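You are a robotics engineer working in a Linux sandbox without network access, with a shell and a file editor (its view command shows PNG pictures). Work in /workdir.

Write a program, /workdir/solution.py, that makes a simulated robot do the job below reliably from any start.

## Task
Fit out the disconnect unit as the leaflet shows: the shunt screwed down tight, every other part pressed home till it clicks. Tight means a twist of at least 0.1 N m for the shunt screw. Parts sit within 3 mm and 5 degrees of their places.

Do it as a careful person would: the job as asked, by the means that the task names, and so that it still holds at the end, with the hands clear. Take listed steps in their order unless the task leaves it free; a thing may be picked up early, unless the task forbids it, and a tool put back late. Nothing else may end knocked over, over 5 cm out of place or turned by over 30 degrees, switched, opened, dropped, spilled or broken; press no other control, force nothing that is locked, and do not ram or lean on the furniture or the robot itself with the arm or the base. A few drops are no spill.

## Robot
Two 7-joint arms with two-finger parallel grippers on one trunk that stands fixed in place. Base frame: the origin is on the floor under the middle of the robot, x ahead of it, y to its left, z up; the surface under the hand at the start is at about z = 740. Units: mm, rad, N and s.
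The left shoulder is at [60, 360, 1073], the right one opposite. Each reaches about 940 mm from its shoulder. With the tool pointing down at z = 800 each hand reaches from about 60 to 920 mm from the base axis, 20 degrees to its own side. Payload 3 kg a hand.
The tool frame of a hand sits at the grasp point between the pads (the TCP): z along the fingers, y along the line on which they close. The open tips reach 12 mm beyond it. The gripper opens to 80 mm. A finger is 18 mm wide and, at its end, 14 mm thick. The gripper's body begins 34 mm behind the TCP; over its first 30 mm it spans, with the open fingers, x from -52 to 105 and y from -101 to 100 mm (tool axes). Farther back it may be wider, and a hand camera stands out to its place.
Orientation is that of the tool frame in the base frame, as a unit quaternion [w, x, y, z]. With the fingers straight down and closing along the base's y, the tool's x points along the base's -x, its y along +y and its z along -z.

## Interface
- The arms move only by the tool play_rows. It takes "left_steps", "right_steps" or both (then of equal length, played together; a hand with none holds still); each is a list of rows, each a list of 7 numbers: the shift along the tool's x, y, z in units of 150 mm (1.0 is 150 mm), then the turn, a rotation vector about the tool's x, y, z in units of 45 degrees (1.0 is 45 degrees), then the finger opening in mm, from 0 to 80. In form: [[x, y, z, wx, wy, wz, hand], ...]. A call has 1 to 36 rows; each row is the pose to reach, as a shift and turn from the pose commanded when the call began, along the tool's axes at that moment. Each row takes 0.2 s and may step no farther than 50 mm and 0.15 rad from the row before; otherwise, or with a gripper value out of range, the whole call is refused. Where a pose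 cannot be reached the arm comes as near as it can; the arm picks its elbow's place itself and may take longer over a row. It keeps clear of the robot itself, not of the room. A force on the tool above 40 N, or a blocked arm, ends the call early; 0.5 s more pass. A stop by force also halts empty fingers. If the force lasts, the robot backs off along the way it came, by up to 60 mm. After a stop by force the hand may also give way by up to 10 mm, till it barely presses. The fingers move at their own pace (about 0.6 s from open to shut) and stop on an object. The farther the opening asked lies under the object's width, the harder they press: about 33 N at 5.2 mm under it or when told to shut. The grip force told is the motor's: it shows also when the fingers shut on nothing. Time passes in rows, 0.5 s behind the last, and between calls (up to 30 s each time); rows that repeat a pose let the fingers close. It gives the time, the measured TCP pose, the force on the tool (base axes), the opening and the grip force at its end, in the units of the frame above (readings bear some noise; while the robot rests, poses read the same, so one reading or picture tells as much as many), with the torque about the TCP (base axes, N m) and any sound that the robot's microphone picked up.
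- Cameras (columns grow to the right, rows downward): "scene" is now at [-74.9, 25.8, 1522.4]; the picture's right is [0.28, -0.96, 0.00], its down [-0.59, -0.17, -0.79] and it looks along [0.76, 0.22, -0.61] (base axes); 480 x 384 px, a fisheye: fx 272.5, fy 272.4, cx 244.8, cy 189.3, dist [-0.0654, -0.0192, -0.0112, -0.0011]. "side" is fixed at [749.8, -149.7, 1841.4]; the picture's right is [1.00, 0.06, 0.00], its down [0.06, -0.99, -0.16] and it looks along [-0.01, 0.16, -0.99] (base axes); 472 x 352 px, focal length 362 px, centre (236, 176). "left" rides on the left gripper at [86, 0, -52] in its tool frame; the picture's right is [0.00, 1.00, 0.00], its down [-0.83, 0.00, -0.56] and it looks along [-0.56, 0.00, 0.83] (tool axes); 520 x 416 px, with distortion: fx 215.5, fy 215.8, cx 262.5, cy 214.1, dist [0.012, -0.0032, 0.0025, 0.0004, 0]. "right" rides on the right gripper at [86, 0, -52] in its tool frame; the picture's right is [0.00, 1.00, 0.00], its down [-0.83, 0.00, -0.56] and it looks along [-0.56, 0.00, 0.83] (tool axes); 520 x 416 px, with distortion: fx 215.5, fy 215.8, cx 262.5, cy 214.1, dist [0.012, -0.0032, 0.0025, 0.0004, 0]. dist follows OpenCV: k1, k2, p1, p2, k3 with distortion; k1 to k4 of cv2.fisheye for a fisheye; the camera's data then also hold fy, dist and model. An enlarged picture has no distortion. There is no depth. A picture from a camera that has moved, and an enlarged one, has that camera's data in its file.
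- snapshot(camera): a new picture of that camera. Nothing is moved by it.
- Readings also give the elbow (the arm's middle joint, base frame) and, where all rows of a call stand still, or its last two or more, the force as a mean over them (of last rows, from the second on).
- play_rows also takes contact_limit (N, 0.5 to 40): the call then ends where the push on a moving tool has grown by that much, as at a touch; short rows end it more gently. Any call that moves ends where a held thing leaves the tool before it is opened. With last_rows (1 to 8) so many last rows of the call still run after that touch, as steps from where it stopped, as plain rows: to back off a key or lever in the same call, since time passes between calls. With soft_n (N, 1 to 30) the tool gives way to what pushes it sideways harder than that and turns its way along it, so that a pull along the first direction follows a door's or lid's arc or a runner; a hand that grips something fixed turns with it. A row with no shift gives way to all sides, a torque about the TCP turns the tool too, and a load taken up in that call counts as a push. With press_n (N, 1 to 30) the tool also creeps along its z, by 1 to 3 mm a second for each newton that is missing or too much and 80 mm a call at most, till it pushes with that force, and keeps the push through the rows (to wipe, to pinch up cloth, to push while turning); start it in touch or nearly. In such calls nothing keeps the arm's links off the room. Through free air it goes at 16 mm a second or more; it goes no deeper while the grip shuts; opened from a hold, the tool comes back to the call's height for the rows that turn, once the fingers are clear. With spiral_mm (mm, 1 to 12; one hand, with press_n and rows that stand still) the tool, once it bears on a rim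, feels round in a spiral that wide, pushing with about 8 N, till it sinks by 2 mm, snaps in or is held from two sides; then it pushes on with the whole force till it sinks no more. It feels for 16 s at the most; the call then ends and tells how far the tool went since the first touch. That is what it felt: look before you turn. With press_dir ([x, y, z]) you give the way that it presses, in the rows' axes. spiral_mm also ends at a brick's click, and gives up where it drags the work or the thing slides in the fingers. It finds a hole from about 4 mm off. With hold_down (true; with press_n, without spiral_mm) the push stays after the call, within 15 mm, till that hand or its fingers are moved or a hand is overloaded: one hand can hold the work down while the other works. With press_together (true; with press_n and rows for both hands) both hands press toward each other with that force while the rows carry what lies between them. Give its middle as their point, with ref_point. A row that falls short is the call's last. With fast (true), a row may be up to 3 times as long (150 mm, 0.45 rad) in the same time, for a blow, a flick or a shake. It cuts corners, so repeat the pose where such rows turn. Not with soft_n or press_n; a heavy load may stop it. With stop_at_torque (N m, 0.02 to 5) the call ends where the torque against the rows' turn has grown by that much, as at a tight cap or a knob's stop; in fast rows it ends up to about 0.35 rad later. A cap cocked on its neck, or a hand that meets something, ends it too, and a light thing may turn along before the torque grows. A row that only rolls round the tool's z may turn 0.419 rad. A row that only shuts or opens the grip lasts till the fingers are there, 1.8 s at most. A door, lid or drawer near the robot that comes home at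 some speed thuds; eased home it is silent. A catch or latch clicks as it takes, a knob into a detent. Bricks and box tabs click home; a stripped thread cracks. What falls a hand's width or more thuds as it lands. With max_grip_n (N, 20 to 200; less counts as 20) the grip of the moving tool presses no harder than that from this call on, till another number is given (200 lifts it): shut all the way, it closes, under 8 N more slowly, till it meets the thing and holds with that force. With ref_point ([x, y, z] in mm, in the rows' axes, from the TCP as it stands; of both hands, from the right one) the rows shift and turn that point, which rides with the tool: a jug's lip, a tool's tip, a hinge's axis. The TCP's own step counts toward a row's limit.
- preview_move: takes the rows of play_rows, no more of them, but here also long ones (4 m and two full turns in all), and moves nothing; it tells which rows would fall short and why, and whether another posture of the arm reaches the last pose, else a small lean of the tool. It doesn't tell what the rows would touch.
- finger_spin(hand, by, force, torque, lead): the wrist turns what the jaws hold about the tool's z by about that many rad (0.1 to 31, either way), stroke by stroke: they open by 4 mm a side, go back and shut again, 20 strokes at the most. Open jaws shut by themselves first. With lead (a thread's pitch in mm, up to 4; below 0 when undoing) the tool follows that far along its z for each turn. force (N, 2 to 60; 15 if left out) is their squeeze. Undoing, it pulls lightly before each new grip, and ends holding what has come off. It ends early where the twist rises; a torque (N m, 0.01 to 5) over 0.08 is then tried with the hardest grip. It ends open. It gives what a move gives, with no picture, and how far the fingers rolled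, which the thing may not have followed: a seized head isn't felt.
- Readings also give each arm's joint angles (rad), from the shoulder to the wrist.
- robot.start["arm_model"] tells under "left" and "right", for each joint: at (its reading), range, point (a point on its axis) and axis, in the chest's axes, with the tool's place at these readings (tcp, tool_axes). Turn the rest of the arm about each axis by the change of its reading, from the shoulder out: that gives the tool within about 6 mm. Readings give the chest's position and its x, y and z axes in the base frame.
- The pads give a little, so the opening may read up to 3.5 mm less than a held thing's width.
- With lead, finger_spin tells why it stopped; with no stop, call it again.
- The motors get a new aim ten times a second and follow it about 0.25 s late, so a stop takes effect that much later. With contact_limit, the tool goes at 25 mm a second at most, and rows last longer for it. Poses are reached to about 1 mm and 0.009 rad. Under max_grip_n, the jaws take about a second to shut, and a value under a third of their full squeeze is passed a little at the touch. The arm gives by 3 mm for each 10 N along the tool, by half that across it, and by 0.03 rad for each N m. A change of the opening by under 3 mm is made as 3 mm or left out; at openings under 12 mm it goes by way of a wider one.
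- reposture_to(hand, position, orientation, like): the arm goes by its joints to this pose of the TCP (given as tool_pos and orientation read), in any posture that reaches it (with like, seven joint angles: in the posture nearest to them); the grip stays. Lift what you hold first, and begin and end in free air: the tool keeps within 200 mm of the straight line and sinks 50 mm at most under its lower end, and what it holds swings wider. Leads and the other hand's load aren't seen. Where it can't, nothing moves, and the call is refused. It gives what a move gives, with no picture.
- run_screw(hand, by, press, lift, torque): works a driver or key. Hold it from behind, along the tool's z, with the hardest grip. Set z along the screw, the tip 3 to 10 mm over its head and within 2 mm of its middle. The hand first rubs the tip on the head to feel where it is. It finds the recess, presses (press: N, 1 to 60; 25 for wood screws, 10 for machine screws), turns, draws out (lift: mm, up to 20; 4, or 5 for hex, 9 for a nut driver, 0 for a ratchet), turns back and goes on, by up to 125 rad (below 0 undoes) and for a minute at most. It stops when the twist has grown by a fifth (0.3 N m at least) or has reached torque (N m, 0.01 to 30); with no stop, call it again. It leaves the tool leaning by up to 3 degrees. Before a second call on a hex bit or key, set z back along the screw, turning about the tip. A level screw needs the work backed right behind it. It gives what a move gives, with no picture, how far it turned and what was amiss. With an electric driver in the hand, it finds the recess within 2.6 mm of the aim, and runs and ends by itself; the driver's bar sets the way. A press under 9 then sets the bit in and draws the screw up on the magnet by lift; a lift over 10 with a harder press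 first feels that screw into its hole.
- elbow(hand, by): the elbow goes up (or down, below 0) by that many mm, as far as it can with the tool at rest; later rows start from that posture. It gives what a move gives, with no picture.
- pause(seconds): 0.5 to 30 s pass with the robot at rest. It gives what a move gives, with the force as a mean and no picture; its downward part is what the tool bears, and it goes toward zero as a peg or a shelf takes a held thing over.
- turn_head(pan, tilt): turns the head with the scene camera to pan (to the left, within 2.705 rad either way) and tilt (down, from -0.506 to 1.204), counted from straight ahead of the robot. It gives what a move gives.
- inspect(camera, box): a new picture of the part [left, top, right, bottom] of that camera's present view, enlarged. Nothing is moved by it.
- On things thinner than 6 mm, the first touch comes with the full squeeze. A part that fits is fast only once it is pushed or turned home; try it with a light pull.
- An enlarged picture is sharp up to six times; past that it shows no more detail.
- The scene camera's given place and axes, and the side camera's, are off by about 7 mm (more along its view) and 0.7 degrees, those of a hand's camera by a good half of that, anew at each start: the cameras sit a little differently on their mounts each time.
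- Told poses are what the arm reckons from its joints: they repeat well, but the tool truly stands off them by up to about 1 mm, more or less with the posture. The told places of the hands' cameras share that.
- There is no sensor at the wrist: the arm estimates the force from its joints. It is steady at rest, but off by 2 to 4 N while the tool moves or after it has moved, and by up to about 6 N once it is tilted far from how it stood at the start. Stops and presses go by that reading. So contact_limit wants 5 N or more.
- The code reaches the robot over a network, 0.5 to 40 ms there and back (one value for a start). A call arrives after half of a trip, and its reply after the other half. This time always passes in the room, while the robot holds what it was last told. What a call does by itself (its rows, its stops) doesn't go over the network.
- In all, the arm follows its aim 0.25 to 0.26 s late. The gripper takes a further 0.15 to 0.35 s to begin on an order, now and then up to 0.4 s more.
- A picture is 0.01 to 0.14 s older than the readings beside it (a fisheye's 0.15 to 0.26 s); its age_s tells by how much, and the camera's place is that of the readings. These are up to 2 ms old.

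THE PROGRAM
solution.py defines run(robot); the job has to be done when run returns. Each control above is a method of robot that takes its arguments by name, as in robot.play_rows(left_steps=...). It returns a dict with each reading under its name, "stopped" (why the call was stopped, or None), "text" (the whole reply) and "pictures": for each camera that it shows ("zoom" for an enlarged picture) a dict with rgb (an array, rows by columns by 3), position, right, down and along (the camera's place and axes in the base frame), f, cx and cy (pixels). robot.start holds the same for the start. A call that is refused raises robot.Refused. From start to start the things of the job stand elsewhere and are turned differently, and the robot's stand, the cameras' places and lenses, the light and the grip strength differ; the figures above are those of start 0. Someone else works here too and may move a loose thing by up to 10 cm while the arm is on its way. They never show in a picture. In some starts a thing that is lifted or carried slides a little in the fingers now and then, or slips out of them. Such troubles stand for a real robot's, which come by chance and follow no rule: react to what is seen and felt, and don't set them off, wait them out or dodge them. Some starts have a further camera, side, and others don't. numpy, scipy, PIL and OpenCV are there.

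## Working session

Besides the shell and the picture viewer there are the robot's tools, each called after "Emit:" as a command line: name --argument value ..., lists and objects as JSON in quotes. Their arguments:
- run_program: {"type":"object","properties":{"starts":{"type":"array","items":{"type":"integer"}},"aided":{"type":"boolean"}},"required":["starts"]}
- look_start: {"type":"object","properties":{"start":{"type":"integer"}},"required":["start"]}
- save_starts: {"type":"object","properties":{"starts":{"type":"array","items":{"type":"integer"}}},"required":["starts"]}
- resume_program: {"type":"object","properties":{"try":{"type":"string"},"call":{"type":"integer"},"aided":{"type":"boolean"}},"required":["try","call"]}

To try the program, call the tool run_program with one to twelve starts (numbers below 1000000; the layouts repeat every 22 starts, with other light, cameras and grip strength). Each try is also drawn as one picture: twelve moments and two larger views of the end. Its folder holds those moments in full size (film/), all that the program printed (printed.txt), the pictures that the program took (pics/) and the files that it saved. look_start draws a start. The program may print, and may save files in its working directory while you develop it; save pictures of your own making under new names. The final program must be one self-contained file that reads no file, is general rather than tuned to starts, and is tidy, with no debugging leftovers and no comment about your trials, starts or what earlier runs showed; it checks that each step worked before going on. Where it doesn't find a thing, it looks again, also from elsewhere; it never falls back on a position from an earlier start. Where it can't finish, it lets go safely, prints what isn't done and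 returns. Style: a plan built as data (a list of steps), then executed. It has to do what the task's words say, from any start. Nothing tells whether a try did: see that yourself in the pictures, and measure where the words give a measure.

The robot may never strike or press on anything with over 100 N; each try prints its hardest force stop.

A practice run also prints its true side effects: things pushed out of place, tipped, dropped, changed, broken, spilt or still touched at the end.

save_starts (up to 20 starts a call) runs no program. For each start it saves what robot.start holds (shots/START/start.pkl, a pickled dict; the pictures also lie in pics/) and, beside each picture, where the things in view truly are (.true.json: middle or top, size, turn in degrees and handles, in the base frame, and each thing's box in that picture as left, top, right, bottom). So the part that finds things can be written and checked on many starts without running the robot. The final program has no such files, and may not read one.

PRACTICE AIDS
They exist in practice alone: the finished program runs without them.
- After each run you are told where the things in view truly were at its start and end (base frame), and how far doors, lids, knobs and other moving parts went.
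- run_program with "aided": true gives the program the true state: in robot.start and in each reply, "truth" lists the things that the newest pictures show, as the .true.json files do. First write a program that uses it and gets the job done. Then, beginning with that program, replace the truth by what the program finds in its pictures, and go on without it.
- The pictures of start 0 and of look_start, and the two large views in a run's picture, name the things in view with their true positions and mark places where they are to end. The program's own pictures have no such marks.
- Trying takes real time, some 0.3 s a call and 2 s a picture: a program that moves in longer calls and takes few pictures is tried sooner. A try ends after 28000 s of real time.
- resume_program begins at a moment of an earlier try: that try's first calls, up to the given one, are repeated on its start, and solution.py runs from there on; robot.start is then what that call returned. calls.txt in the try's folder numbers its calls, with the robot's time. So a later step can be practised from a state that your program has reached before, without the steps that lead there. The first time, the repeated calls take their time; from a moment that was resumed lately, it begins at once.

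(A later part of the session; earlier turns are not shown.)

```bash
cd /workdir && cat src/2_vision.py src/3_arm.py
```

```text
# ---------------------------------------------------------------- seeing

# Axes that box in a cylinder along x closely.
ROUND_AXES = np.array([[1, 0, 0]] + [[0, np.cos(angle), np.sin(angle)] for angle in np.arange(8) * np.pi / 8])
# Points on a thing's outline: in its frame, in the picture, their outward normals there, and their tints.
Outline = namedtuple("Outline", "points pixels normals tints")
# Solids to be fitted to a picture, the (pose, boxes) of things that may hide them, and whether edges of any tint count.
Sight = namedtuple("Sight", "picture solids screens any_tint", defaults=[False])


class Picture:
    """An enlarged picture, with the tool's pose and the jaws' opening at the time."""

    def __init__(self, data, arm):
        self.image = cv2.GaussianBlur(data["rgb"].astype(np.float32), (0, 0), 0.8)
        self.focal, self.centre = data["f"], np.array([data["cx"], data["cy"]])
        self.tool, self.opening, self.arm = arm.pose, arm.opening, arm

    @property
    def camera(self):
        return self.tool @ self.arm.mount

    def pixels(self, points):
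        """Where points of the camera's frame appear."""
        return self.focal * points[..., :2] / points[..., 2:] + self.centre

    def shows(self, pixels, margin=5):
        return ((pixels > margin) & (pixels < np.array(self.image.shape[1::-1]) - margin)).all(-1)

    def scale(self, point):
        """Pixels for each mm at a point of the base frame."""
        return self.focal / max(carry(inv(self.camera), point)[2], 30)

    def mask(self, colour):
        hue, saturation, value = cv2.split(cv2.cvtColor(self.image / 255, cv2.COLOR_RGB2HSV))
        hue = wrap(hue, 120)
        low, high, pale, deep = HUES[colour]
        bright = np.median(value) * (1.05 if colour == "white" else 0.35)
        return (hue >= low) & (hue <= high) & (saturation >= pale) & (saturation <= deep) & (value > min(bright, 0.85))


def camera_pose(data):
    pose = shift(*data["position"])
    pose[:3, :3] = Rotation.from_matrix(np.c_[data["right"], data["down"], data["along"]]).as_matrix()
    return pose


def ray_entries(eye, points, boxes):
    """For each ray from the eye through a point, and each box: where it enters (1 is at the point), or infinity."""
    ways = points - eye
    ways = np.where(abs(ways) < 1e-9, 1e-9, ways)[:, None]
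    a, b = (boxes[:, 0] - eye) / ways, (boxes[:, 1] - eye) / ways
    first, last = np.minimum(a, b).max(2), np.maximum(a, b).min(2)
    return np.where((first < last) & (last > 0), first, np.inf)


def outline(sight, view, spacing=5.0, margin=5):
    """The visible outline of the solids, to within margin of the picture's rim; view is their pose in the camera's frame."""
    picture, pieces = sight.picture, []
    for index, solid in enumerate(sight.solids):
        ahead = carry(view, solid.corners)
        if solid.colour is None or ahead[:, 2].min() < 5:
            continue
        flat = picture.pixels(ahead)
        start = cv2.convexHull(flat.astype(np.float32), returnPoints=False)[:, 0]
        end = np.roll(start, -1)
        sides = flat[end] - flat[start]
        lengths = norm(sides, axis=1) + 1e-9
        if lengths.sum() < 10 and not np.ptp(solid.corners[:, 2]):
            continue
        count = int(np.clip(lengths.sum() / spacing, 10, 400))
        along = (np.arange(count) + 0.5) / count * lengths.sum()
        k = np.searchsorted(np.cumsum(lengths), along)
        left = ((np.cumsum(lengths)[k] - along) / lengths[k])[:, None]
        pieces.append(np.c_[solid.corners[start[k]] * left + solid.corners[end[k]] * (1 - left),
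                            sides[k, ::-1] * [1, -1] / lengths[k, None],
                            np.tile(TINTS[solid.colour] / (norm(TINTS[solid.colour]) + 1e-9), (count, 1)), np.full(count, index)])
    table = np.vstack(pieces + [np.zeros((0, 9))])
    table = table[picture.shows(picture.pixels(carry(view, table[:, :3])), margin)]
    ahead, normals, owner = carry(view, table[:, :3]), table[:, 3:5], table[:, 8].astype(int)
    axes = ROUND_AXES if any(solid.round for solid in sight.solids) else np.eye(3)
    boxes = boxes_of(sight.solids, axes)
    bulky = (boxes[:, 1] - boxes[:, 0]).min(1) > 0
    colours = np.array([str(solid.colour) for solid in sight.solids])
    others = bulky & (owner[:, None] != np.arange(len(boxes)))
    hidden, back = np.zeros(len(table), bool), inv(view)
    for aside in (-2.0, 2.5):
        beside = ahead + np.c_[normals * aside * ahead[:, 2:] / picture.focal, np.zeros(len(table))]
        entries = np.where(others, ray_entries(axes @ back[:3, 3], carry(back, beside) @ axes.T, boxes), np.inf)
        first = entries.min(1)
        alike = bulky[owner] & (colours[owner] == colours[entries.argmin(1)]) & np.isfinite(first)
        hidden |= (first < 1 - 1.2 / ahead[:, 2]) | (aside > 0) & alike
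        for pose, screen in sight.screens:
            into = inv(pose) @ picture.camera
            hidden |= (ray_entries(into[:3, 3], carry(into, beside), screen) < 1).any(1)
    return Outline(table[~hidden, :3], picture.pixels(ahead[~hidden]), normals[~hidden], table[~hidden, 5:8])


def find_edges(sight, line, reach):
    """The edge of the right tint within reach (pixels) of each point of an outline, and how distinct it is (0 to 1)."""
    steps = np.arange(-reach - 1, reach + 1.01, 0.5)
    profile = 0.0
    for aside in (-1.2, 0.0, 1.2):
        at = (line.pixels + aside * line.normals[:, ::-1] * [1, -1])[:, None] + steps[:, None] * line.normals[:, None]
        profile = profile + cv2.remap(sight.picture.image, at.astype(np.float32), None, cv2.INTER_LINEAR,
                                      borderMode=cv2.BORDER_REPLICATE) / 3
    slope = profile[:, :-2] - profile[:, 2:]
    any_tint = sight.any_tint | ~line.tints.any(1, keepdims=True)
    slope = np.where(any_tint, norm(slope, axis=2), (slope * line.tints[:, None]).sum(2))
    before, here, after = slope[:, :-2], slope[:, 1:-1], slope[:, 2:]
    merit = np.where((here >= before) & (here >= after), here * np.exp(-0.5 * (steps[2:-2] / reach) ** 2), -1.0)
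    best = np.arange(len(merit)), merit.argmax(1)
    bend = np.minimum(before[best] - 2 * here[best] + after[best], -1e-6)
    found = steps[2:-2][best[1]] + 0.25 * np.clip((before[best] - after[best]) / bend, -2, 2)
    return line.pixels + found[:, None] * line.normals, np.clip((here[best] - 2) / 5, 0, 1) * (merit[best] > 0)


def fit(sights, views, spread, reaches=(3, 2, 1.2, 0.7, 0.5), start=None):
    """Adjusts some numbers, expected within spread of zero, till the outlines lie on the pictures' edges.

    views(numbers) gives each sight's pose in its camera's frame. Edges are sought within each of the reaches (mm) in turn.
    Returns the numbers and the share of the outlines that was seen.
    """
    spread = np.maximum(spread, 1e-4)
    numbers, share = np.zeros(len(spread)) if start is None else np.array(start, float), 0.0
    for reach in reaches:
        seen = []
        for index, (sight, view) in enumerate(zip(sights, views(numbers))):
            line = outline(sight, view)
            if len(line.points):
                scale = sight.picture.focal / np.median(carry(view, line.points)[:, 2])
                seen.append((index, line, scale, *find_edges(sight, line, max(2.0, reach * scale))))
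        if sum(len(line.points) for _, line, *_ in seen) < 10:
            return numbers, 0.0

        def misses(values):
            poses = views(values)
            return np.concatenate([((sights[k].picture.pixels(carry(poses[k], line.points)) - edges) * line.normals).sum(1)
                                   / scale for k, line, scale, edges, _ in seen])

        distinct = np.concatenate([weights for *_, weights in seen])
        grain = np.concatenate([np.full(len(weights), 1 / scale) for _, _, scale, _, weights in seen])
        miss = misses(numbers)
        slopes = np.array([misses(numbers + 0.01 * unit) - miss for unit in np.eye(len(numbers))]).T / 0.01
        change = np.zeros(len(numbers))
        for _ in range(6):
            weight = distinct / (1 + ((miss + slopes @ change) / np.maximum(0.3 * reach, 0.5 * grain)) ** 2) / (0.3 + grain) ** 2
            change = np.linalg.solve(slopes.T @ (slopes * weight[:, None]) + np.diag(spread ** -2.0),
                                     -slopes.T @ (weight * miss) - numbers / spread ** 2)
        numbers = numbers + change
        share = np.mean(distinct * (abs(miss + slopes @ change) < 0.3 + 0.7 * grain))
    return numbers, share


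def fit_pose(sights, guess, spread, reaches=(3, 2, 1.2, 0.7, 0.5), about=None):
    """The pose near the guess that suits the pictures best; spread is in the axes of about, or else of the guess."""
    about = guess if about is None else about
    backs, rest = [inv(sight.picture.camera) @ about for sight in sights], inv(about) @ guess
    numbers, share = fit(sights, lambda six: [back @ offset(six) @ rest for back in backs], spread, reaches)
    return about @ offset(numbers) @ rest, share


class Contrast:
    """Tells how well an outline, moved about in a picture, meets edges there within about blur pixels."""

    def __init__(self, picture, blur):
        smooth = cv2.GaussianBlur(picture.image, (0, 0), blur)
        level = smooth.max(2, keepdims=True) + 30
        self.slopes = np.stack([np.gradient(smooth, axis=axis) * blur / level for axis in (1, 0)], 2)
        self.picture = picture

    def rate(self, line, moves):
        """A rate for each move; a move is one shift in pixels for all points of the outline, or one for each."""
        every = np.flatnonzero(line.tints.any(1))[::1 + len(line.points) // 150]
        if len(every) < 8:
            return np.zeros(len(moves))
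        at = line.pixels[every] + (moves[:, None] if moves.ndim == 2 else moves[:, every])
        inside = self.picture.shows(at, 1)
        at = np.rint(at * inside[..., None]).astype(int)
        wanted = -line.normals[every, :, None] * line.tints[every, None, :]
        return (np.tanh(np.einsum("mpac,pac->mp", self.slopes[at[..., 1], at[..., 0]], wanted) / 0.06) * inside).mean(1)


def align(sight, guess, radius):
    """The guess, shifted across the line of sight by up to radius (mm) to where its outline meets most edges."""
    picture = sight.picture
    view = inv(picture.camera) @ guess
    line = outline(sight, view, 3)
    if len(line.points) < 8:
        return guess
    scale = picture.focal / np.median(carry(view, line.points)[:, 2])
    grid = np.mgrid[-12:13, -12:13].reshape(2, -1).T * radius / 12
    rates = Contrast(picture, max(1.0, scale * radius / 10)).rate(line, grid * scale)
    best = grid[(rates * (1 - 0.15 * (norm(grid, axis=1) / radius) ** 2)).argmax()]
    return shift(*picture.camera[:3, :2] @ best) @ guess


def slides(sight, guess, pads):
    """Likely poses of a thing that may have slid and turned between the pads."""
    picture, back = sight.picture, inv(sight.picture.camera)
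    contrast = Contrast(picture, max(1.0, 0.7 * picture.scale(pads[:3, 3])))
    shifts = np.mgrid[-12:13, 0:1, -8:17].reshape(3, -1).T @ pads[:3, :3].T
    for pitch in range(-36, 37, 6):
        pose = pads @ turn(y=pitch) @ inv(pads) @ guess
        line = outline(sight, back @ pose, 6)
        rates = contrast.rate(line, picture.pixels(carry(back, carry(pose, line.points) + shifts[:, None])) - line.pixels)
        yield shift(*shifts[(rates - norm(shifts, axis=1) / 150).argmax()]) @ pose


def search(picture, kind, attitudes, allowed, keep=8):
    """The likeliest poses of a thing in a picture, best first.

    attitudes: its possible poses when it is at x = y = 0, before a turn about the vertical. allowed tests places (n x 2).
    """
    sight, camera, found = Sight(picture, kind.solids, []), picture.camera, []
    back = inv(camera)
    rows, columns = np.nonzero(picture.mask(kind.colour))
    rays = np.c_[(np.c_[columns, rows] - picture.centre) / picture.focal, np.ones(len(rows))] @ camera[:3, :3].T
    in_tool = inv(picture.tool)
    behind_hand = ray_entries(carry(in_tool, camera[:3, 3]), carry(in_tool, camera[:3, 3] + rays), hand_boxes(picture.opening)[:-1])
    rays, contrast = rays[(rays[:, 2] < -0.3) & np.isinf(behind_hand).all(1)], None
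    for attitude in attitudes:
        spot = carry(attitude, kind.spot)
        seeds = np.unique(np.rint((camera[:3, 3] + rays * (spot[2] - camera[2, 3]) / rays[:, 2:])[:, :2] / 2), axis=0) * 2
        seeds = seeds[allowed(seeds)]
        radius = max(norm(carry(attitude, solid.corners)[:, :2], axis=1).max() for solid in kind.solids if solid.colour)
        upright = attitude[2, 2] > 0.99
        yaws = np.arange(0, kind.symmetry if upright else 360, min(10, np.degrees(3.5 / radius)))
        tiles = np.unique(seeds // 50, axis=0, return_inverse=True)[1].ravel()
        for tile in range(tiles.max() + 1 if len(seeds) else 0):
            places = np.c_[seeds[tiles == tile], np.full((tiles == tile).sum(), spot[2])]
            middle = places.mean(0)
            contrast = contrast or Contrast(picture, max(1.0, 1.3 * picture.scale(middle)))
            moves = picture.pixels(carry(back, places)) - picture.pixels(carry(back, middle))
            for yaw in yaws if len(places) > 3 else ():
                about_spot = turn(z=yaw) @ shift(*-spot) @ attitude
                rates = contrast.rate(outline(sight, back @ shift(*middle) @ about_spot, 3, -999), moves)
                found.append((rates.max(), shift(*places[rates.argmax()]) @ about_spot))
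    best = []
    for rate, pose in sorted(found, key=lambda entry: -entry[0]):
        if len(best) < keep and rate > 0.2 and all(distance(pose, other) > 8 or kind.symmetry > 1
                                                   and norm(difference(other, pose)[3:]) > 25 for other in best):
            best.append(pose)
    return best


# ---------------------------------------------------------------- moving

PAD_DEPTH = 2.0         # from the tool point to the middle of the pads
LONGEST_STRETCH = 704   # from shoulder to wrist, a little short of a straight arm
SPREAD = 0.2            # how far the tool strays outward for each mm that the arm gives under a downward press


def surface_points(boxes, spacing):
    points = []
    for low, high in boxes:
        grid = np.stack(np.meshgrid(*[np.linspace(a, b, int((b - a) / spacing) + 2) for a, b in zip(low, high)]), -1)
        points.append(grid[((grid == low) | (grid == high)).any(-1)])
    return np.vstack(points)


@functools.cache
def hand_points(opening):
    """Points on the fingers and on the rest of the hand, in the tool frame."""
    boxes = hand_boxes(opening)
    return surface_points(boxes[:10], 5), surface_points(boxes[10:], 12)


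def clearance(points, columns):
    """The least gap between the points and things standing on the bench, given as (pose, boxes)."""
    least = np.inf
    for pose, boxes in columns:
        if pose[2, 2] < 0.9:
            corners = carry(pose, surface_points(boxes, 1e3))
            pose, boxes = np.eye(4), np.array([[corners.min(0), corners.max(0)]])
        local = carry(inv(pose), points)
        near = ((local < boxes[:, 1].max(0) + 40) & (local > boxes[:, 0].min(0) - [40, 40, np.inf])).all(1)
        if near.any():
            local = local[near, None]
            outside = np.maximum(local - boxes[:, 1], boxes[:, 0] - [0, 0, np.inf] - local)
            least = min(least, (norm(np.maximum(outside, 0), axis=2) + np.minimum(outside.max(2), 0)).min())
    return min(least, 40.0)


class Arm:
    """One arm with its gripper and camera."""

    def __init__(self, robot, side):
        self.robot, self.side, self.sign = robot, side, 1 if side == "left" else -1
        self.read(robot.start)
        self.aim, self.jaws = self.pose, self.opening
        self.lens = robot.start["pictures"][side]
        self.told_mount = self.mount = inv(self.pose) @ camera_pose(self.lens)
        self.shoulder = (np.array(robot.start["chest position"])
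                         + np.array(robot.start["arm_model"][side]["point"][0]) @ np.array(robot.start["chest axes"]))
        self.held = None    # the name of what the jaws hold ...
        self.hold = None    # ... and its pose in the tool frame
        self.clicks = 0     # how many have been heard

    def read(self, reply):
        w, x, y, z = reply[self.side + "_orientation"]
        self.pose = shift(*reply[self.side + "_tool_pos"])
        self.pose[:3, :3] = Rotation.from_quat([x, y, z, w]).as_matrix()
        self.force, self.opening = np.array(reply[self.side + "_wrist_force"]), reply[self.side + "_opening"]
        self.reply = reply
        return reply

    def yaw(self, pose):
        """The heading of a pose, counted within the range that the wrist can turn through."""
        return wrap(heading(pose), -70 * self.sign)

    def slack(self, pose):
        """How far a pose lies inside what the arm can reach: mm of stretch or degrees of wrist turn, whichever is less."""
        flange = carry(pose, [0, 0, -207]) - self.shoulder
        along = flange @ pose[:3, 2]
        stretch = np.hypot(along, np.sqrt(flange @ flange - along ** 2) - 88)
        twist = self.sign * (np.degrees(np.arctan2(flange[1], flange[0])) - self.yaw(pose))
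        return min(LONGEST_STRETCH - stretch, 2 * (204 - twist), 2 * (twist + 110))

    def between(self, start, goal, step):
        """Evenly spaced poses up to the goal, at most step mm and 7.5 degrees apart."""
        yaws = self.yaw(start), self.yaw(goal)
        first = turn(z=-yaws[0]) @ shift(*-start[:3, 3]) @ start
        lean = difference(first, turn(z=-yaws[1]) @ shift(*-goal[:3, 3]) @ goal)[3:]
        count = int(max(distance(start, goal) / step, (abs(yaws[1] - yaws[0]) + norm(lean)) / 7.5)) + 1
        return [shift(*(start[:3, 3] + part * (goal - start)[:3, 3])) @ turn(z=yaws[0] + part * (yaws[1] - yaws[0]))
                @ first @ turn(*lean * part) for part in np.arange(1, count + 1) / count]

    def play(self, poses, **options):
        """Plays the poses as rows. Returns whether it got through them without a stop."""
        while poses:
            steps = [difference(self.aim, pose) for pose in poses[:36]]
            steps = list(itertools.takewhile(lambda step: norm(step[3:]) < 160, steps))
            rows = [[*map(float, step / [150, 150, 150, 45, 45, 45]), float(self.jaws)] for step in steps]
            self.read(self.robot.play_rows(**{self.side + "_steps": rows}, **options))
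            self.clicks += len(re.findall("snap|click", str(self.reply.get("heard"))))
            if self.reply["stopped"]:
                self.aim = self.pose
                return False
            self.aim, poses = poses[len(rows) - 1], poses[len(rows):]
        return True

    def move(self, *goals, step=30.0):
        """Moves through free air, in straight lines."""
        poses = [self.aim]
        for goal in goals:
            poses += self.between(poses[-1], goal, step)
        if not self.play(poses[1:]):
            raise Trouble(f"the {self.side} arm was stopped: {self.reply['stopped']}")
        for _ in range(2):
            miss = difference(self.pose, goals[-1])
            if norm(miss[:3]) < 1.6 and norm(miss[3:]) < 0.8:
                return
            self.aim = self.pose
            self.play(self.between(self.aim, goals[-1], step))
        if distance(self.pose, goals[-1]) > 3:
            self.aim = self.pose
            raise Trouble(f"the {self.side} arm fell short of its goal")

    def settle(self, goal):
        """Moves to the goal and makes up for what the joints lag behind."""
        self.move(goal, step=12)
        for _ in range(3):
            miss = carry(goal, self.hold[:3, 3]) - carry(self.pose, self.hold[:3, 3])
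            if norm(miss[:2]) > 0.35:
                self.play([shift(*0.7 * miss[:2]) @ self.aim])

    def check_hold(self):
        if self.held and self.opening < 3:
            name, self.held = self.held, None
            raise Trouble(f"the {name} is not between the jaws")

    def set_jaws(self, opening):
        self.jaws = float(np.clip(opening, 0, 80))
        self.play([self.aim] * 2)

    def feel_to(self, goal, force=7.0):
        """Moves slowly toward the goal till something is touched. Returns whether it got there."""
        return self.play(self.between(self.aim, goal, 4), contact_limit=force)

    def press(self, force, seconds, **options):
        """Presses down. The arm spreads under the load, so the press leans toward the shoulder to come out straight."""
        inward = (self.shoulder - self.aim[:3, 3])[:2]
        way = np.r_[SPREAD * inward / norm(inward), -1] @ self.aim[:3, :3]
        self.play([self.aim] * int(5 * seconds), press_n=force, press_dir=(way / norm(way)).tolist(), **options)
        self.aim = self.pose

    def look(self, points=None, margin=8.0):
        """A picture enlarged on these points of the base frame, or the whole view."""
        size = np.array(self.lens["rgb"].shape[1::-1], float)
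        low, high = np.zeros(2), size
        if points is not None:
            ahead = carry(inv(self.pose @ self.mount), np.reshape(points, (-1, 3)))
            depth = np.maximum(ahead[:, 2:], 20)
            pixels = self.lens["f"] * ahead[:, :2] / depth + (self.lens["cx"], self.lens["cy"])
            pad = self.lens["f"] * margin / depth + 3
            low, high = np.clip((pixels - pad).min(0), 0, size), np.clip((pixels + pad).max(0), 0, size)
            half = size * np.clip(((high - low) / size).max(), 1 / 6, 1) / 2
            middle = np.clip((low + high) / 2, half, size - half)
            low, high = middle - half, middle + half
        reply = self.robot.inspect(camera=self.side, box=[int(round(edge)) for edge in (*low, *high)])
        return Picture(reply["pictures"]["zoom"], self)

    def facing(self, point, away, yaw, tilt):
        """The tool's pose at which its camera looks at the point from so far away."""
        attitude = pointing(yaw, tilt)
        return shift(*(np.array(point) - carry(attitude @ self.mount, [0, 0, away]))) @ attitude
```

```bash
cd /workdir && cat src/4_bench.py
```

```text
# ---------------------------------------------------------------- the bench

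BENCH_TOP = 740.0
# Where a hand's camera looks for things: the point (y counts to the hand's own side), its distance, yaw and tilt.
LOOKOUTS = [((700, 230), 370, 180, 38), ((880, 380), 480, 180, 72), ((800, 60), 340, 180, 34), ((760, 400), 350, 150, 34),
            ((720, 200), 400, 0, 0), ((600, 100), 340, 90, 20), ((600, 400), 340, 90, 20)]
ON_BENCH = [4, 4, 0.6, 0.2, 0.2, 4]     # how far a thing that stands upright may be from where it is thought to be
HOVER = 45.0                            # how high over a thing the hand stops to look at it
TAKE_GAP, LEAVE_GAP = 9.0, 4.0          # how much wider than a thing the jaws are when they come and go

# A way to hold a thing: its pose in the tool frame, and its width between the jaws.
Grasp = namedtuple("Grasp", "hold width")


class Bench:
    """What is known about the things on the bench, and the arms' ways among them."""

    def __init__(self, robot):
        self.robot = robot
        self.arms = {side: Arm(robot, side) for side in ("left", "right")}
        self.poses = {}     # the things that stand somewhere
        self.stands = {}    # the trays and the block that they were laid out on, as (pose, boxes)

    def columns(self, but=None):
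        top = np.array([[[400, -900, 0], [1200, 900, BENCH_TOP]]])
        return ([(np.eye(4), top), *self.stands.values()]
                + [(pose, boxes_of(kind_of(name).solids)) for name, pose in self.poses.items() if name != but])

    def note(self, name, pose):
        self.poses[name], kind = pose, kind_of(name)
        if kind.stand and abs(pose[2, 3] - BENCH_TOP - kind.rest) < 2.5 and pose[2, 2] > 0.99:
            self.stands[name] = pose, boxes_of(kind.stand)

    def forget(self, name):
        self.poses.pop(name, None)

    def holder(self, name):
        return next((arm for arm in self.arms.values() if arm.held == name), None)

    def sight(self, picture, name):
        """A thing in a picture, with all that may hide it."""
        arm, screens = picture.arm, [(picture.tool, hand_boxes(picture.opening)[:-1])]
        screens += [(raised(pose, -1), boxes) for pose, boxes in self.stands.values()]
        others = {**self.poses, **({arm.held: picture.tool @ arm.hold} if arm.held else {})}
        for other, pose in others.items():
            kind = kind_of(other)
            if other != name and (name != "unit" or distance(pose, self.poses.get(name, pose)) < 250) and other != "unit":
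                screens.append((pose, boxes_of([solid for solid in kind.solids if solid.colour or not kind.clear])))
        return Sight(picture, kind_of(name).solids, screens, kind_of(name).shiny)

    # ---- ways

    def gap(self, arm, pose, columns):
        """How far the hand and what it holds stay from the columns."""
        points = [surface_points(hand_boxes(arm.jaws), 16)]
        if arm.held:
            kind = kind_of(arm.held)
            points.append(carry(arm.hold, surface_points(boxes_of(kind.solids) - [[0, 0, kind.foot], [0, 0, 0]], 16)))
        return clearance(carry(pose, np.vstack(points)), columns)

    def travel(self, arm, goal):
        """Takes the hand to the goal, over whatever stands between and within the arm's reach."""
        start, columns = arm.aim, self.columns()
        needed = min(20, self.gap(arm, start, columns) - 1, self.gap(arm, goal, columns) - 1)
        lowest_slack = min(0, arm.slack(start), arm.slack(goal)) - 6

        def drawn_in(pose, height, pull):
            inward = (arm.shoulder - pose[:3, 3])[:2]
            return shift(*inward * pull / norm(inward), max(0, BENCH_TOP + height - pose[2, 3])) @ pose

        ways = sorted(itertools.product((0, 140, 190, 240, 290, 340, 400, 460), (0, 40, 80, 140, 220)), key=sum)
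        for height, pull in ways:
            stops = [start, drawn_in(start, height, 0), drawn_in(start, height, pull), drawn_in(goal, height, pull),
                     drawn_in(goal, height, 0), goal]
            for route in (stops, stops[:1] + stops[2:4] + stops[5:]):
                route = [start] + [b for a, b in zip(route, route[1:]) if not np.allclose(a, b)]
                poses = [pose for a, b in zip(route, route[1:]) for pose in arm.between(a, b, 20)]
                if (all(arm.slack(pose) >= lowest_slack for pose in poses)
                        and all(self.gap(arm, pose, columns) >= needed for pose in poses)):
                    return arm.move(*route[1:], goal)
        raise Trouble(f"the {arm.side} arm finds no free way")

    def park(self, arm):
        goal = shift(440, 420 * arm.sign, 1090) @ pointing(-90 * arm.sign, 0)
        if distance(arm.pose, goal) > 5:
            self.travel(arm, goal)

    def use(self, side):
        """The arm of that side, with the other one out of its way."""
        self.park(self.arms["left" if side == "right" else "right"])
        return self.arms[side]

    # ---- finding

    def close_look(self, arm, name, pose, margin=8.0):
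        corners = np.vstack([solid.corners for solid in kind_of(name).solids if solid.colour])
        return arm.look(carry(pose, corners), margin)

    def measure(self, arm, name, guess, spread=ON_BENCH, radius=10.0):
        """The thing's pose from where the camera is now, or None if it isn't seen near the guess."""
        sight = self.sight(self.close_look(arm, name, guess, radius + 3), name)
        near = align(sight, guess, radius)
        eye = sight.picture.camera[:3, 3]
        near[:3, 3] = eye + (near[:3, 3] - eye) * (guess[2, 3] - eye[2]) / (near[2, 3] - eye[2])
        pose, share = max((fit_pose([sight], start, spread) for start in (guess, near)), key=lambda fitted: fitted[1])
        log("measured", name, difference(guess, pose), round(share, 2), keep=(sight, pose))  # DEV
        return pose if share > 0.6 else None

    def look_again(self, arm, name):
        """Measures a thing anew from where the camera is, or forgets its place. Returns whether it was seen."""
        seen = self.measure(arm, name, self.poses[name])
        self.forget(name)
        if seen is not None:
            self.note(name, seen)
        return seen is not None

    def spot(self, arm, picture, name):
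        """Looks for a thing all over a picture and checks the likeliest places in enlarged ones. Returns whether it is found."""
        kind = kind_of(name)
        taken = [(pose, boxes_of(kind_of(other).solids)) for other, pose in self.poses.items() if other != name]

        def free(places):
            free = (abs(places - (780, 0)) < (225, 640)).all(1)
            for pose, boxes in taken:
                local = carry(inv(pose), np.c_[places, np.full(len(places), pose[2, 3])])[:, None, :2]
                free &= ~((local > boxes[:, 0, :2]) & (local < boxes[:, 1, :2])).all(2).any(1)
            return free

        best, least = None, 0.68
        for guess in search(picture, kind, [shift(z=BENCH_TOP + kind.rest)], free):
            screens = [(raised(guess, -1), boxes_of(kind.stand))] if kind.stand else []
            sight = Sight(self.close_look(arm, name, guess, 14), kind.solids, screens)
            back = inv(sight.picture.camera)
            for angle in range(0, kind.symmetry, 90):
                pose, share = fit_pose([sight], guess @ turn(z=angle), [5, 5, 2, 0.3, 0.3, 6], (4, 3, 2, 1.2, 0.8))
                share *= len(outline(sight, back @ pose).points) / max(len(outline(sight, back @ pose, margin=-999).points), 1)
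                log('spot', name, six(pose)[[0, 1, 2, 5]], round(share, 2))  # DEV
                if share > least:
                    best, least = pose, share
            if least > 0.85:
                break
        if best is not None:
            self.note(name, shift(*best[:2, 3], BENCH_TOP + kind.rest) @ turn(z=heading(best)))
        return best is not None

    def find(self, arm, names):
        """Looks for the things from one lookout after another. Returns those that it did not find."""
        for name in names:
            self.poses.pop(name, None)
        for (x, y), away, yaw, tilt in LOOKOUTS:
            if names:
                arm.jaws = arm.jaws if arm.held else 80.0
                self.travel(arm, arm.facing((x, y * arm.sign, BENCH_TOP), away, -yaw * arm.sign, tilt))
                picture = arm.look()
                names = [name for name in names if not self.spot(arm, picture, name)]
        return names

    def locate(self, name):
        """Where the thing is; both hands look for it if that isn't known."""
        for side in sorted(self.arms, key=lambda side: side != kind_of(name).side):
            if name not in self.poses:
                self.find(self.use(side), [name])
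        if name not in self.poses:
            raise Trouble(f"the {name} is not to be found")
        return self.poses[name]

    def calibrate(self, arm):
        """Works out how the camera sits on the hand: its turn from three views of the unit, its place from the fingers."""
        unit, sights, seen = self.poses["unit"], [], []
        for yaw, tilt, opening in ((180, 30, 30), (90, -15, 55), (0, -12, 76)):
            arm.jaws, columns = float(opening), self.columns()
            views = (arm.facing(carry(unit, (0, 0, 45)), away, -yaw * arm.sign, tilt) for away in range(170, 400, 30))
            self.travel(arm, next(pose for pose in views if self.gap(arm, pose, columns) > 25))
            sights.append(self.sight(arm.look(), "unit"))
            pose, _ = fit_pose(sights[-1:], align(sights[-1], unit, 24), [15, 15, 15, 1, 1, 2], (5, 4, 3, 2, 1.2, 0.7))
            seen.append(inv(sights[-1].picture.camera) @ pose)
        pictures = [sight.picture for sight in sights]

        def unit_views(numbers):
            return [inv(picture.tool @ arm.told_mount @ offset(numbers)) @ unit @ offset(numbers[6:]) for picture in pictures]

        spread, corners = np.array([4, 4, 6, 0.6, 0.6, 0.6, 8, 8, 1, 0.1, 0.1, 3]), [[-80, -30, 47], [-80, 30, 47], [80, 0, 60]]
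        start = least_squares(lambda numbers: np.r_[numbers / spread, np.ravel(
            [carry(a, corners) - carry(b, corners) for a, b in zip(unit_views(numbers), seen)])], np.zeros(12)).x
        numbers, share = fit(sights, unit_views, spread, (2, 1.2, 0.7, 0.5), start)
        mount = arm.told_mount @ offset(numbers)
        fingers = [Sight(picture, finger_solids(picture.opening), []) for picture in pictures]
        finer, finger_share = fit(fingers, lambda six: [inv(mount @ offset(six))] * 3, [1, 1, 1, 0.02, 0.02, 0.05], (2, 1.2, 0.8, 0.5))
        if share < 0.6 or finger_share < 0.4:
            raise Trouble(f"the {arm.side} camera does not show the unit and the fingers where they should be")
        arm.mount, self.poses["unit"] = mount @ offset(finer), unit @ offset(numbers[6:])
        log("calibrated", arm.side, numbers, share, finer, finger_share)  # DEV

    # ---- grasps

    def awkwardness(self, arm, tool, opening, columns):
        """How badly a pose of the hand suits the arm's reach and the room among the columns; infinite if not at all."""
        slack = min(arm.slack(tool), arm.slack(raised(tool, HOVER)))
        if slack < -8:
            return np.inf
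        fingers, body = (clearance(carry(tool, points), columns) for points in hand_points(opening))
        if fingers < -0.5 or body < 3:
            return np.inf
        return (max(0, 12 - slack) / 8 + max(0, -slack) + 3 * max(0, 2 - fingers) + max(0, 14 - body) / 2
                + 20 * abs(tool[2, 1]) + abs(arm.yaw(tool) + 120 * arm.sign) / 900)

    def best_turn(self, arm, name, place, tool, opening):
        """Of the poses that look like this place of a thing, the best for a tool pose in its frame: (awkwardness, pose)."""
        kind = kind_of(name)
        columns = self.columns(but=name) + [(place, boxes_of(kind.solids))]
        alike = [place @ turn(z=angle) @ turn(x=roll) for angle in range(0, 360, max(kind.symmetry, 15)) for roll in kind.rolls]
        return min(((self.awkwardness(arm, pose @ tool, opening, columns), pose) for pose in alike), key=lambda pair: pair[0])

    def choose_grasp(self, arm, name, pose, seat=None):
        """The best way to take a thing at this pose, and on to the seat if one is given; None if there is none."""
        kind = kind_of(name)
        choices = [(min(2 * rank, 5) + abs(tilt) / 9 + higher / 2, grip.width,
                    shift(*grip.point) @ shift(z=higher) @ pointing(grip.yaw + flip, tilt) @ shift(z=-PAD_DEPTH))
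                   for rank, grip in enumerate(kind.grips) for flip in (0, 180)[:1 + (kind.symmetry > 180)]
                   for tilt in range(-57, 58, 3) for higher in (0, 2, 4)]
        best, least = None, np.inf
        for cost, width, tool in sorted(choices, key=lambda choice: choice[0]):
            if cost < least:
                more, here = self.best_turn(arm, name, pose, tool, width + TAKE_GAP)
                cost += more
                if cost < least and seat is not None:
                    cost += self.best_turn(arm, name, seat, tool, width + LEAVE_GAP)[0]
                if cost < least:
                    best, least = Grasp(inv(here @ tool) @ pose, width), cost
        return best

    def free_places(self, arm, name):
        """Places on the bench, on this arm's side, where the thing would stand clear of all else."""
        kind, columns = kind_of(name), self.columns(but=name)[1:]
        points = surface_points(boxes_of(kind.solids), 15)
        places = (shift(x, y * arm.sign, BENCH_TOP + kind.foot) @ turn(z=yaw)
                  for y in (280, 360, 440, 200, 520) for x in (740, 680, 800) for yaw in (90, 0, 45, 135))
        return (place for place in places if clearance(carry(place, points), columns) > 25)
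```

```bash
cd /workdir && cat src/5_steps.py src/6_driver.py src/7_plan.py
```

```text
# ---------------------------------------------------------------- picking and placing

IN_JAWS = [2, 0.3, 2, 0.4, 4, 0.4]      # how far a thing may have moved between the pads, in the tool's axes
HOPS = [(0, 0), (1.1, 0), (-1.1, 0), (0, 1.1), (0, -1.1), (1.4, 1.4), (-1.4, 1.4), (-1.4, -1.4), (1.4, -1.4)]


def squared(hold):
    """A hold, with the thing turned flat to the pads and midway between them."""
    side = hold[:3, abs(hold[1, :2]).argmax()]
    side = side * np.sign(side[1])
    flat = turn(*np.degrees(np.cross(side, (0, 1, 0))) / np.sinc(np.arccos(min(side[1], 1)) / np.pi)) @ hold
    return shift(y=-flat[1, 3]) @ flat


def fit_in_jaws(sight, hold):
    """How a thing sits between the jaws in a picture, and the share of it that is seen so; it last sat as hold says."""
    tool = sight.picture.tool
    pads = tool @ shift(z=PAD_DEPTH)
    fits = [fit_pose([sight], tool @ hold, IN_JAWS, about=pads)]
    if fits[0][1] < 0.93:
        starts = (hold, squared(hold))[:1 + (norm(difference(hold, squared(hold))[3:]) > 4)]
        fits += [fit_pose([sight], guess, IN_JAWS, (2, 1.2, 0.7, 0.5), about=pads)
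                 for start in starts for guess in slides(sight, tool @ start, pads)]

    def merit(fitted):
        moved = difference(pads, fitted[0] @ inv(tool @ hold) @ pads)
        return fitted[1] - norm(moved[:3]) / 100 - abs(moved[4]) / 200

    pose, share = max(fits, key=merit)
    return inv(tool) @ pose, share


def look_in_hand(bench, arm):
    """Sees how the held thing sits between the jaws now."""
    name = arm.held
    arm.check_hold()
    sight = bench.sight(bench.close_look(arm, name, arm.pose @ arm.hold, 14), name)
    hold, share = fit_in_jaws(sight, arm.hold)
    log("in hand", name, difference(shift(z=2), hold @ inv(arm.hold) @ shift(z=2)), round(share, 2), keep=(sight, arm.pose @ hold))  # DEV
    if share < 0.5:
        raise Trouble(f"the {name} is not seen between the jaws")
    arm.hold = hold


def plan_grasp(bench, name, seat):
    """An arm and a grasp that take the thing to the seat, or else to where it can be put aside and taken anew."""
    pose, kind = bench.locate(name), kind_of(name)
    arms = sorted(bench.arms.values(), key=lambda arm: arm.side != kind.side)
    for goal in (seat, *(bench.poses["unit"] @ rest for rest in kind.rests), None):
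        for arm in arms:
            grasp = bench.choose_grasp(arm, name, pose, goal)
            if grasp:
                return arm, grasp
    bench.forget(name)
    raise Trouble(f"no hand can get at the {name}")


def pick(bench, name, seat):
    """Takes the thing in a way that suits the seat, and lifts it. Returns the arm."""
    for _ in range(6):
        arm, grasp = plan_grasp(bench, name, seat)
        bench.use(arm.side)
        pose, arm.jaws = bench.poses[name], min(grasp.width + TAKE_GAP, 80.0)
        bench.travel(arm, raised(pose @ inv(grasp.hold), HOVER))
        if not bench.look_again(arm, name):
            continue
        seen = bench.poses[name]
        log("seen", name, difference(pose, seen), "tool", six(seen @ inv(grasp.hold)), grasp.width)  # DEV
        if distance(pose, seen) > 6 or norm(difference(pose, seen)[3:]) > 5:
            continue
        tool = seen @ inv(grasp.hold)
        arm.move(raised(tool, 25))
        if not arm.feel_to(tool, 10):
            arm.move(raised(arm.aim, HOVER))
            continue
        arm.held, arm.hold = name, inv(arm.pose) @ bench.poses.pop(name)
        arm.set_jaws(0)
        arm.move(raised(tool, kind_of(name).sunk + 3), step=6)
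        arm.move(raised(arm.aim, 30))
        return arm
    raise Trouble(f"the {name} could not be picked up")


def measure_unit(bench, arm):
    """The unit's pose as this arm reckons it in its present posture."""
    sight = bench.sight(arm.look(), "unit")
    pose, share = fit_pose([sight], bench.poses["unit"], [1.5, 1.5, 0.7, 0.05, 0.05, 0.3], (2, 1.2, 0.7, 0.5))
    log("unit", difference(bench.poses["unit"], pose), round(share, 2), keep=(sight, pose))  # DEV
    if share < 0.45:
        raise Trouble("the unit is not seen where it was")
    return pose


def place_for(bench, arm, place):
    """The pose like this place to which the arm can best bring what it holds, or None."""
    awkwardness, pose = bench.best_turn(arm, arm.held, place, inv(arm.hold), arm.opening + LEAVE_GAP)
    return pose if awkwardness < np.inf else None


def bring(bench, arm, seat):
    """Brings the held thing to just over a seat on the unit. Returns the seat as this arm reckons it."""
    clear = kind_of(arm.held).foot + kind_of(arm.held).skirt
    bench.travel(arm, raised(seat @ inv(arm.hold), clear + 25))
    look_in_hand(bench, arm)
    seat = measure_unit(bench, arm) @ inv(bench.poses["unit"]) @ seat
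    arm.settle(raised(seat @ inv(arm.hold), clear + 4))
    return seat


def lower(arm, seat, force=7.0):
    """Lowers the held thing till it touches. Returns how high over the seat it is then."""
    arm.feel_to(raised(arm.aim, -height_over(arm, seat) - 3), force)
    arm.check_hold()
    log("lowered", (arm.pose @ arm.hold - seat)[:3, 3], arm.force)  # DEV
    return height_over(arm, seat)


def height_over(arm, seat):
    return (arm.pose @ arm.hold - seat)[2, 3]


def sink(arm, seat):
    """Lowers the held thing into a seat where it lies loose. Where it lands on the rim, it hops round till it goes in."""
    for x, y in HOPS:
        if x or y:
            arm.settle(shift(x, y, height_over(arm, seat) + 2.5) @ seat @ inv(arm.hold))
        before = np.inf
        while lower(arm, seat) > 1.5 and height_over(arm, seat) < before - 2:
            before = height_over(arm, seat)
            arm.press(7, 1)
        if height_over(arm, seat) < 1.8:
            return
    raise Trouble(f"the {arm.held} does not sink into its place")


def let_go(bench, arm, pose):
    name, arm.held, clear = arm.held, None, raised(arm.aim, HOVER)
    arm.set_jaws(arm.opening + LEAVE_GAP + 1)
    bench.note(name, pose)
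    arm.play(arm.between(arm.aim, raised(clear, 20 - HOVER), 10))
    arm.move(clear)


def put_aside(bench, arm, rests=()):
    """Sets the held thing down at one of these poses on the unit, or else on the bench."""
    name, rests = arm.held, [bench.poses["unit"] @ rest for rest in rests]
    for place in rests or bench.free_places(arm, name):
        place = place_for(bench, arm, place)
        if place is not None:
            if rests:
                place = bring(bench, arm, place)
            else:
                bench.travel(arm, raised(place @ inv(arm.hold), 15))
            lower(arm, place)
            return let_go(bench, arm, place)
    raise Trouble(f"there is no place to put the {name} down")


def fetch(bench, name, seat):
    """Gets the thing to just over its seat on the unit. Returns the arm and the seat as it reckons it."""
    for _ in range(4):
        arm = bench.holder(name) or pick(bench, name, bench.poses["unit"] @ seat)
        look_in_hand(bench, arm)
        place = place_for(bench, arm, bench.poses["unit"] @ seat)
        if place is not None:
            return arm, bring(bench, arm, place)
        put_aside(bench, arm, kind_of(name).rests)
    raise Trouble(f"no way to hold the {name} suits its place")


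def lay_in(bench, name, seat):
    """Lowers a thing into a seat where it lies loose."""
    arm, place = fetch(bench, name, seat)
    sink(arm, place)
    let_go(bench, arm, bench.poses["unit"] @ seat)


def press_home(bench, name, seat):
    """Presses a thing into its seat till it clicks."""
    arm, place = fetch(bench, name, seat)
    arm.clicks = 0
    lower(arm, place)
    for force, options in ((12, {}), (24, {}), (30, {}), (30, {"spiral_mm": 2.5})):
        if not arm.clicks:
            arm.press(force, 3, **options)
            log("pressed", name, force, options, (arm.pose @ arm.hold - place)[:3, 3], arm.force, arm.clicks)  # DEV
    if not arm.clicks or height_over(arm, place) > 3:
        raise Trouble(f"the {name} has not clicked home")
    let_go(bench, arm, bench.poses["unit"] @ seat)




# ---------------------------------------------------------------- the driver

MEETING = shift(650, -100, BENCH_TOP + 85)          # where the driver's tip is while it passes from hand to hand
FROM_BEHIND = shift(z=198 + PAD_DEPTH) @ pointing(0, 0)     # the right hand's working grip, in the driver's frame
FROM_ASIDE = shift(z=135) @ pointing(-90, -90) @ shift(z=-PAD_DEPTH)    # the left hand's grip at the meeting
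QUARTERS = [turn(z=angle) for angle in (0, 90, 180, 270)]


def hand_over(bench, giver, taker, grip):
    """The taker grips the driver, with its tool at grip in the driver's frame; the giver lets go and draws back."""
    look_in_hand(bench, giver)
    guess, taker.jaws = giver.pose @ giver.hold, 72.0
    taker.move(guess @ grip @ shift(z=-45))
    sight = bench.sight(bench.close_look(taker, "driver", guess), "driver")
    sight.screens.append((giver.pose, hand_boxes(giver.opening)))
    seen, share = fit_pose([sight], guess, [2, 2, 2, 1, 1, 1], (5, 3, 2, 1.2, 0.7), about=giver.pose)
    log("meeting", taker.side, difference(guess, seen), round(share, 2), keep=(sight, seen))  # DEV
    if share < 0.6:
        raise Trouble(f"the driver is not seen in the {giver.side} hand")
    taker.move(seen @ grip, step=12)
    taker.set_jaws(0)
    taker.held, taker.hold, giver.held = "driver", inv(taker.pose) @ seen, None
    giver.set_jaws(72)
    giver.move(giver.aim @ shift(z=-45), step=15)


def regrip_driver(bench, grip):
    """The right hand gets a new grip on the driver while the left one holds it from the side."""
    right, left = bench.arms["right"], bench.arms["left"]
    if right.held:
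        meeting = MEETING @ min(QUARTERS, key=lambda quarter: abs(right.yaw(quarter @ inv(right.hold)) - 180))
        bench.travel(right, meeting @ inv(right.hold))
        left.jaws = 72.0
        bench.travel(left, shift(y=250) @ MEETING @ FROM_ASIDE)
        hand_over(bench, right, left, inv(meeting) @ MEETING @ FROM_ASIDE)
    quarter = min(QUARTERS, key=lambda quarter: abs(right.yaw(left.pose @ left.hold @ quarter @ grip) - 180))
    hand_over(bench, left, right, quarter @ grip)
    bench.park(left)
    look_in_hand(bench, right)


def take_driver(bench):
    """Gets the driver into a hand, unless one holds it already. Returns that arm."""
    arm = bench.holder("driver") or pick(bench, "driver", None)
    look_in_hand(bench, arm)
    return arm


def tighten(bench, name, seat):
    """Runs a screw down till the driver's clutch clicks."""
    if take_driver(bench).hold[2, 2] > -0.999:
        regrip_driver(bench, FROM_BEHIND)
    arm = bench.use("right")

    def tip_at(place, height, ahead=0):
        return shift(*carry(place, (0, 0, height)) + (ahead, 0, 0)) @ turn(z=180 - heading(inv(arm.hold))) @ inv(arm.hold)

    for ahead in (0, 2, -2):
        bench.travel(arm, tip_at(bench.poses["unit"] @ seat, 28))
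        look_in_hand(bench, arm)
        place = measure_unit(bench, arm) @ seat
        arm.settle(tip_at(place, 9, ahead))
        arm.read(bench.robot.run_screw(hand=arm.side, by=80, press=12, lift=4, torque=1))
        arm.aim, outcome, sunk = arm.pose, arm.reply["stopped"], -height_over(arm, place)
        log("screwed", outcome, (arm.pose @ arm.hold - place)[:3, 3])  # DEV
        arm.move(raised(arm.aim, 30), step=10)
        if "twist" in str(outcome) and sunk > 1:
            return bench.note(name, bench.poses["unit"] @ raised(seat, -5))
    raise Trouble(f"the {name} is not down tight ({outcome})")


def return_driver(bench):
    """Stands the driver in its block again."""
    kind, arm = KINDS["driver"], bench.arms["right"]
    if take_driver(bench) is not arm or place_for(bench, arm, raised(bench.locate("block"), kind.rest)) is None:
        grasp = bench.choose_grasp(arm, "driver", raised(bench.locate("block"), kind.rest))
        if grasp is None:
            raise Trouble("the block is out of reach")
        regrip_driver(bench, inv(grasp.hold))
    bench.use(arm.side)
    for nearer in (110, 0):
        place = place_for(bench, arm, raised(bench.locate("block"), kind.rest))
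        if place is None:
            raise Trouble("the block is out of reach")
        bench.travel(arm, shift(x=-nearer, z=kind.sunk + 25) @ place @ inv(arm.hold))
        look_in_hand(bench, arm)
        if nearer and not bench.look_again(arm, "block"):
            raise Trouble("the block is not where it was")
    arm.settle(raised(place @ inv(arm.hold), kind.sunk + 3))
    sink(arm, place)
    let_go(bench, arm, place)
# ---------------------------------------------------------------- the job

def survey(bench, side, names):
    """Finds the things on one side of the bench, and calibrates that hand's camera."""
    arm = bench.use(side)
    bench.find(arm, [name for name in names if name not in bench.poses])
    bench.locate("unit")
    bench.calibrate(bench.use(side))
    if "block" in bench.poses:
        bench.note("driver", raised(bench.poses["block"], KINDS["driver"].rest))


TRIES = 4
Step = namedtuple("Step", "task action arguments")
SCREW_SEATS = shift(31, -37, 59), shift(-21, -37, 59)     # like all seats, in the unit's frame
PLAN = [
    Step("look over the right side", survey,
         ("right", ["unit", "block", "shunt", "cartridge fuse", "service plug", "screw 1", "screw 2"])),
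    Step("look over the left side", survey,
         ("left", ["cover", "resistor", "white relay", "orange relay", "blue fuse", "red fuse"])),
    Step("lay the shunt in its nest", lay_in, ("shunt", shift(5, -37, 47.8))),
    Step("stand the first screw in the shunt", lay_in, ("screw 1", SCREW_SEATS[0])),
    Step("stand the second screw in the shunt", lay_in, ("screw 2", SCREW_SEATS[1])),
    Step("tighten the first screw", tighten, ("screw 1", SCREW_SEATS[0])),
    Step("tighten the second screw", tighten, ("screw 2", SCREW_SEATS[1])),
    Step("put the driver back", return_driver, ()),
    Step("press the resistor home", press_home, ("resistor", shift(25, 37, 46.2))),
    Step("press the cartridge fuse home", press_home, ("cartridge fuse", shift(10, 0, 52.7))),
    Step("press the white relay home", press_home, ("white relay", shift(-42, 30, 49))),
    Step("press the orange relay home", press_home, ("orange relay", shift(-88, 30, 49))),
    Step("press the blue fuse home", press_home, ("blue fuse", shift(-62, -28, 48))),
    Step("press the red fuse home", press_home, ("red fuse", shift(-92, -28, 48))),
    Step("press the cover home", press_home, ("cover", shift(0, 0, 30))),
    Step("press the service plug home", press_home, ("service plug", shift(84, 0, 82))),
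]


def back_off(bench):
    """After trouble: notes what has left the jaws, and raises the hands from what they touch."""
    for arm in bench.arms.values():
        arm.aim = arm.pose
        arm.play([arm.aim] * 3)
        if arm.opening < 3:
            arm.held = None
        if bench.gap(arm, arm.pose, bench.columns()) < 20:
            arm.play(arm.between(arm.aim, raised(arm.aim, 35), 6))


def clear_hands(bench):
    """Puts down what is still held and takes both hands away from the work."""
    if bench.holder("driver"):
        return_driver(bench)
    for arm in bench.arms.values():
        if arm.held:
            put_aside(bench, bench.use(arm.side))
    for arm in bench.arms.values():
        bench.park(arm)


def carry_out(bench, step):
    for _ in range(TRIES):
        try:
            log("==", step.task)  # DEV
            step.action(bench, *step.arguments)
            return True
        except (Trouble, bench.robot.Refused) as trouble:
            print(f"{step.task}: {trouble}")
            on_trouble(bench)  # DEV
            back_off(bench)
    return False


def run(robot):
    robot = spy(robot, False)  # DEV
    bench = Bench(robot)
    for number, step in enumerate(PLAN):
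        if not carry_out(bench, step):
            print("Not done:", "; ".join(step.task for step in PLAN[number:]))
            break
        save_state(bench, str(number))  # DEV
    else:
        print("The unit is fitted out.")
    if not carry_out(bench, Step("clear the hands", clear_hands, ())):
        print("Not done: clear the hands")
```

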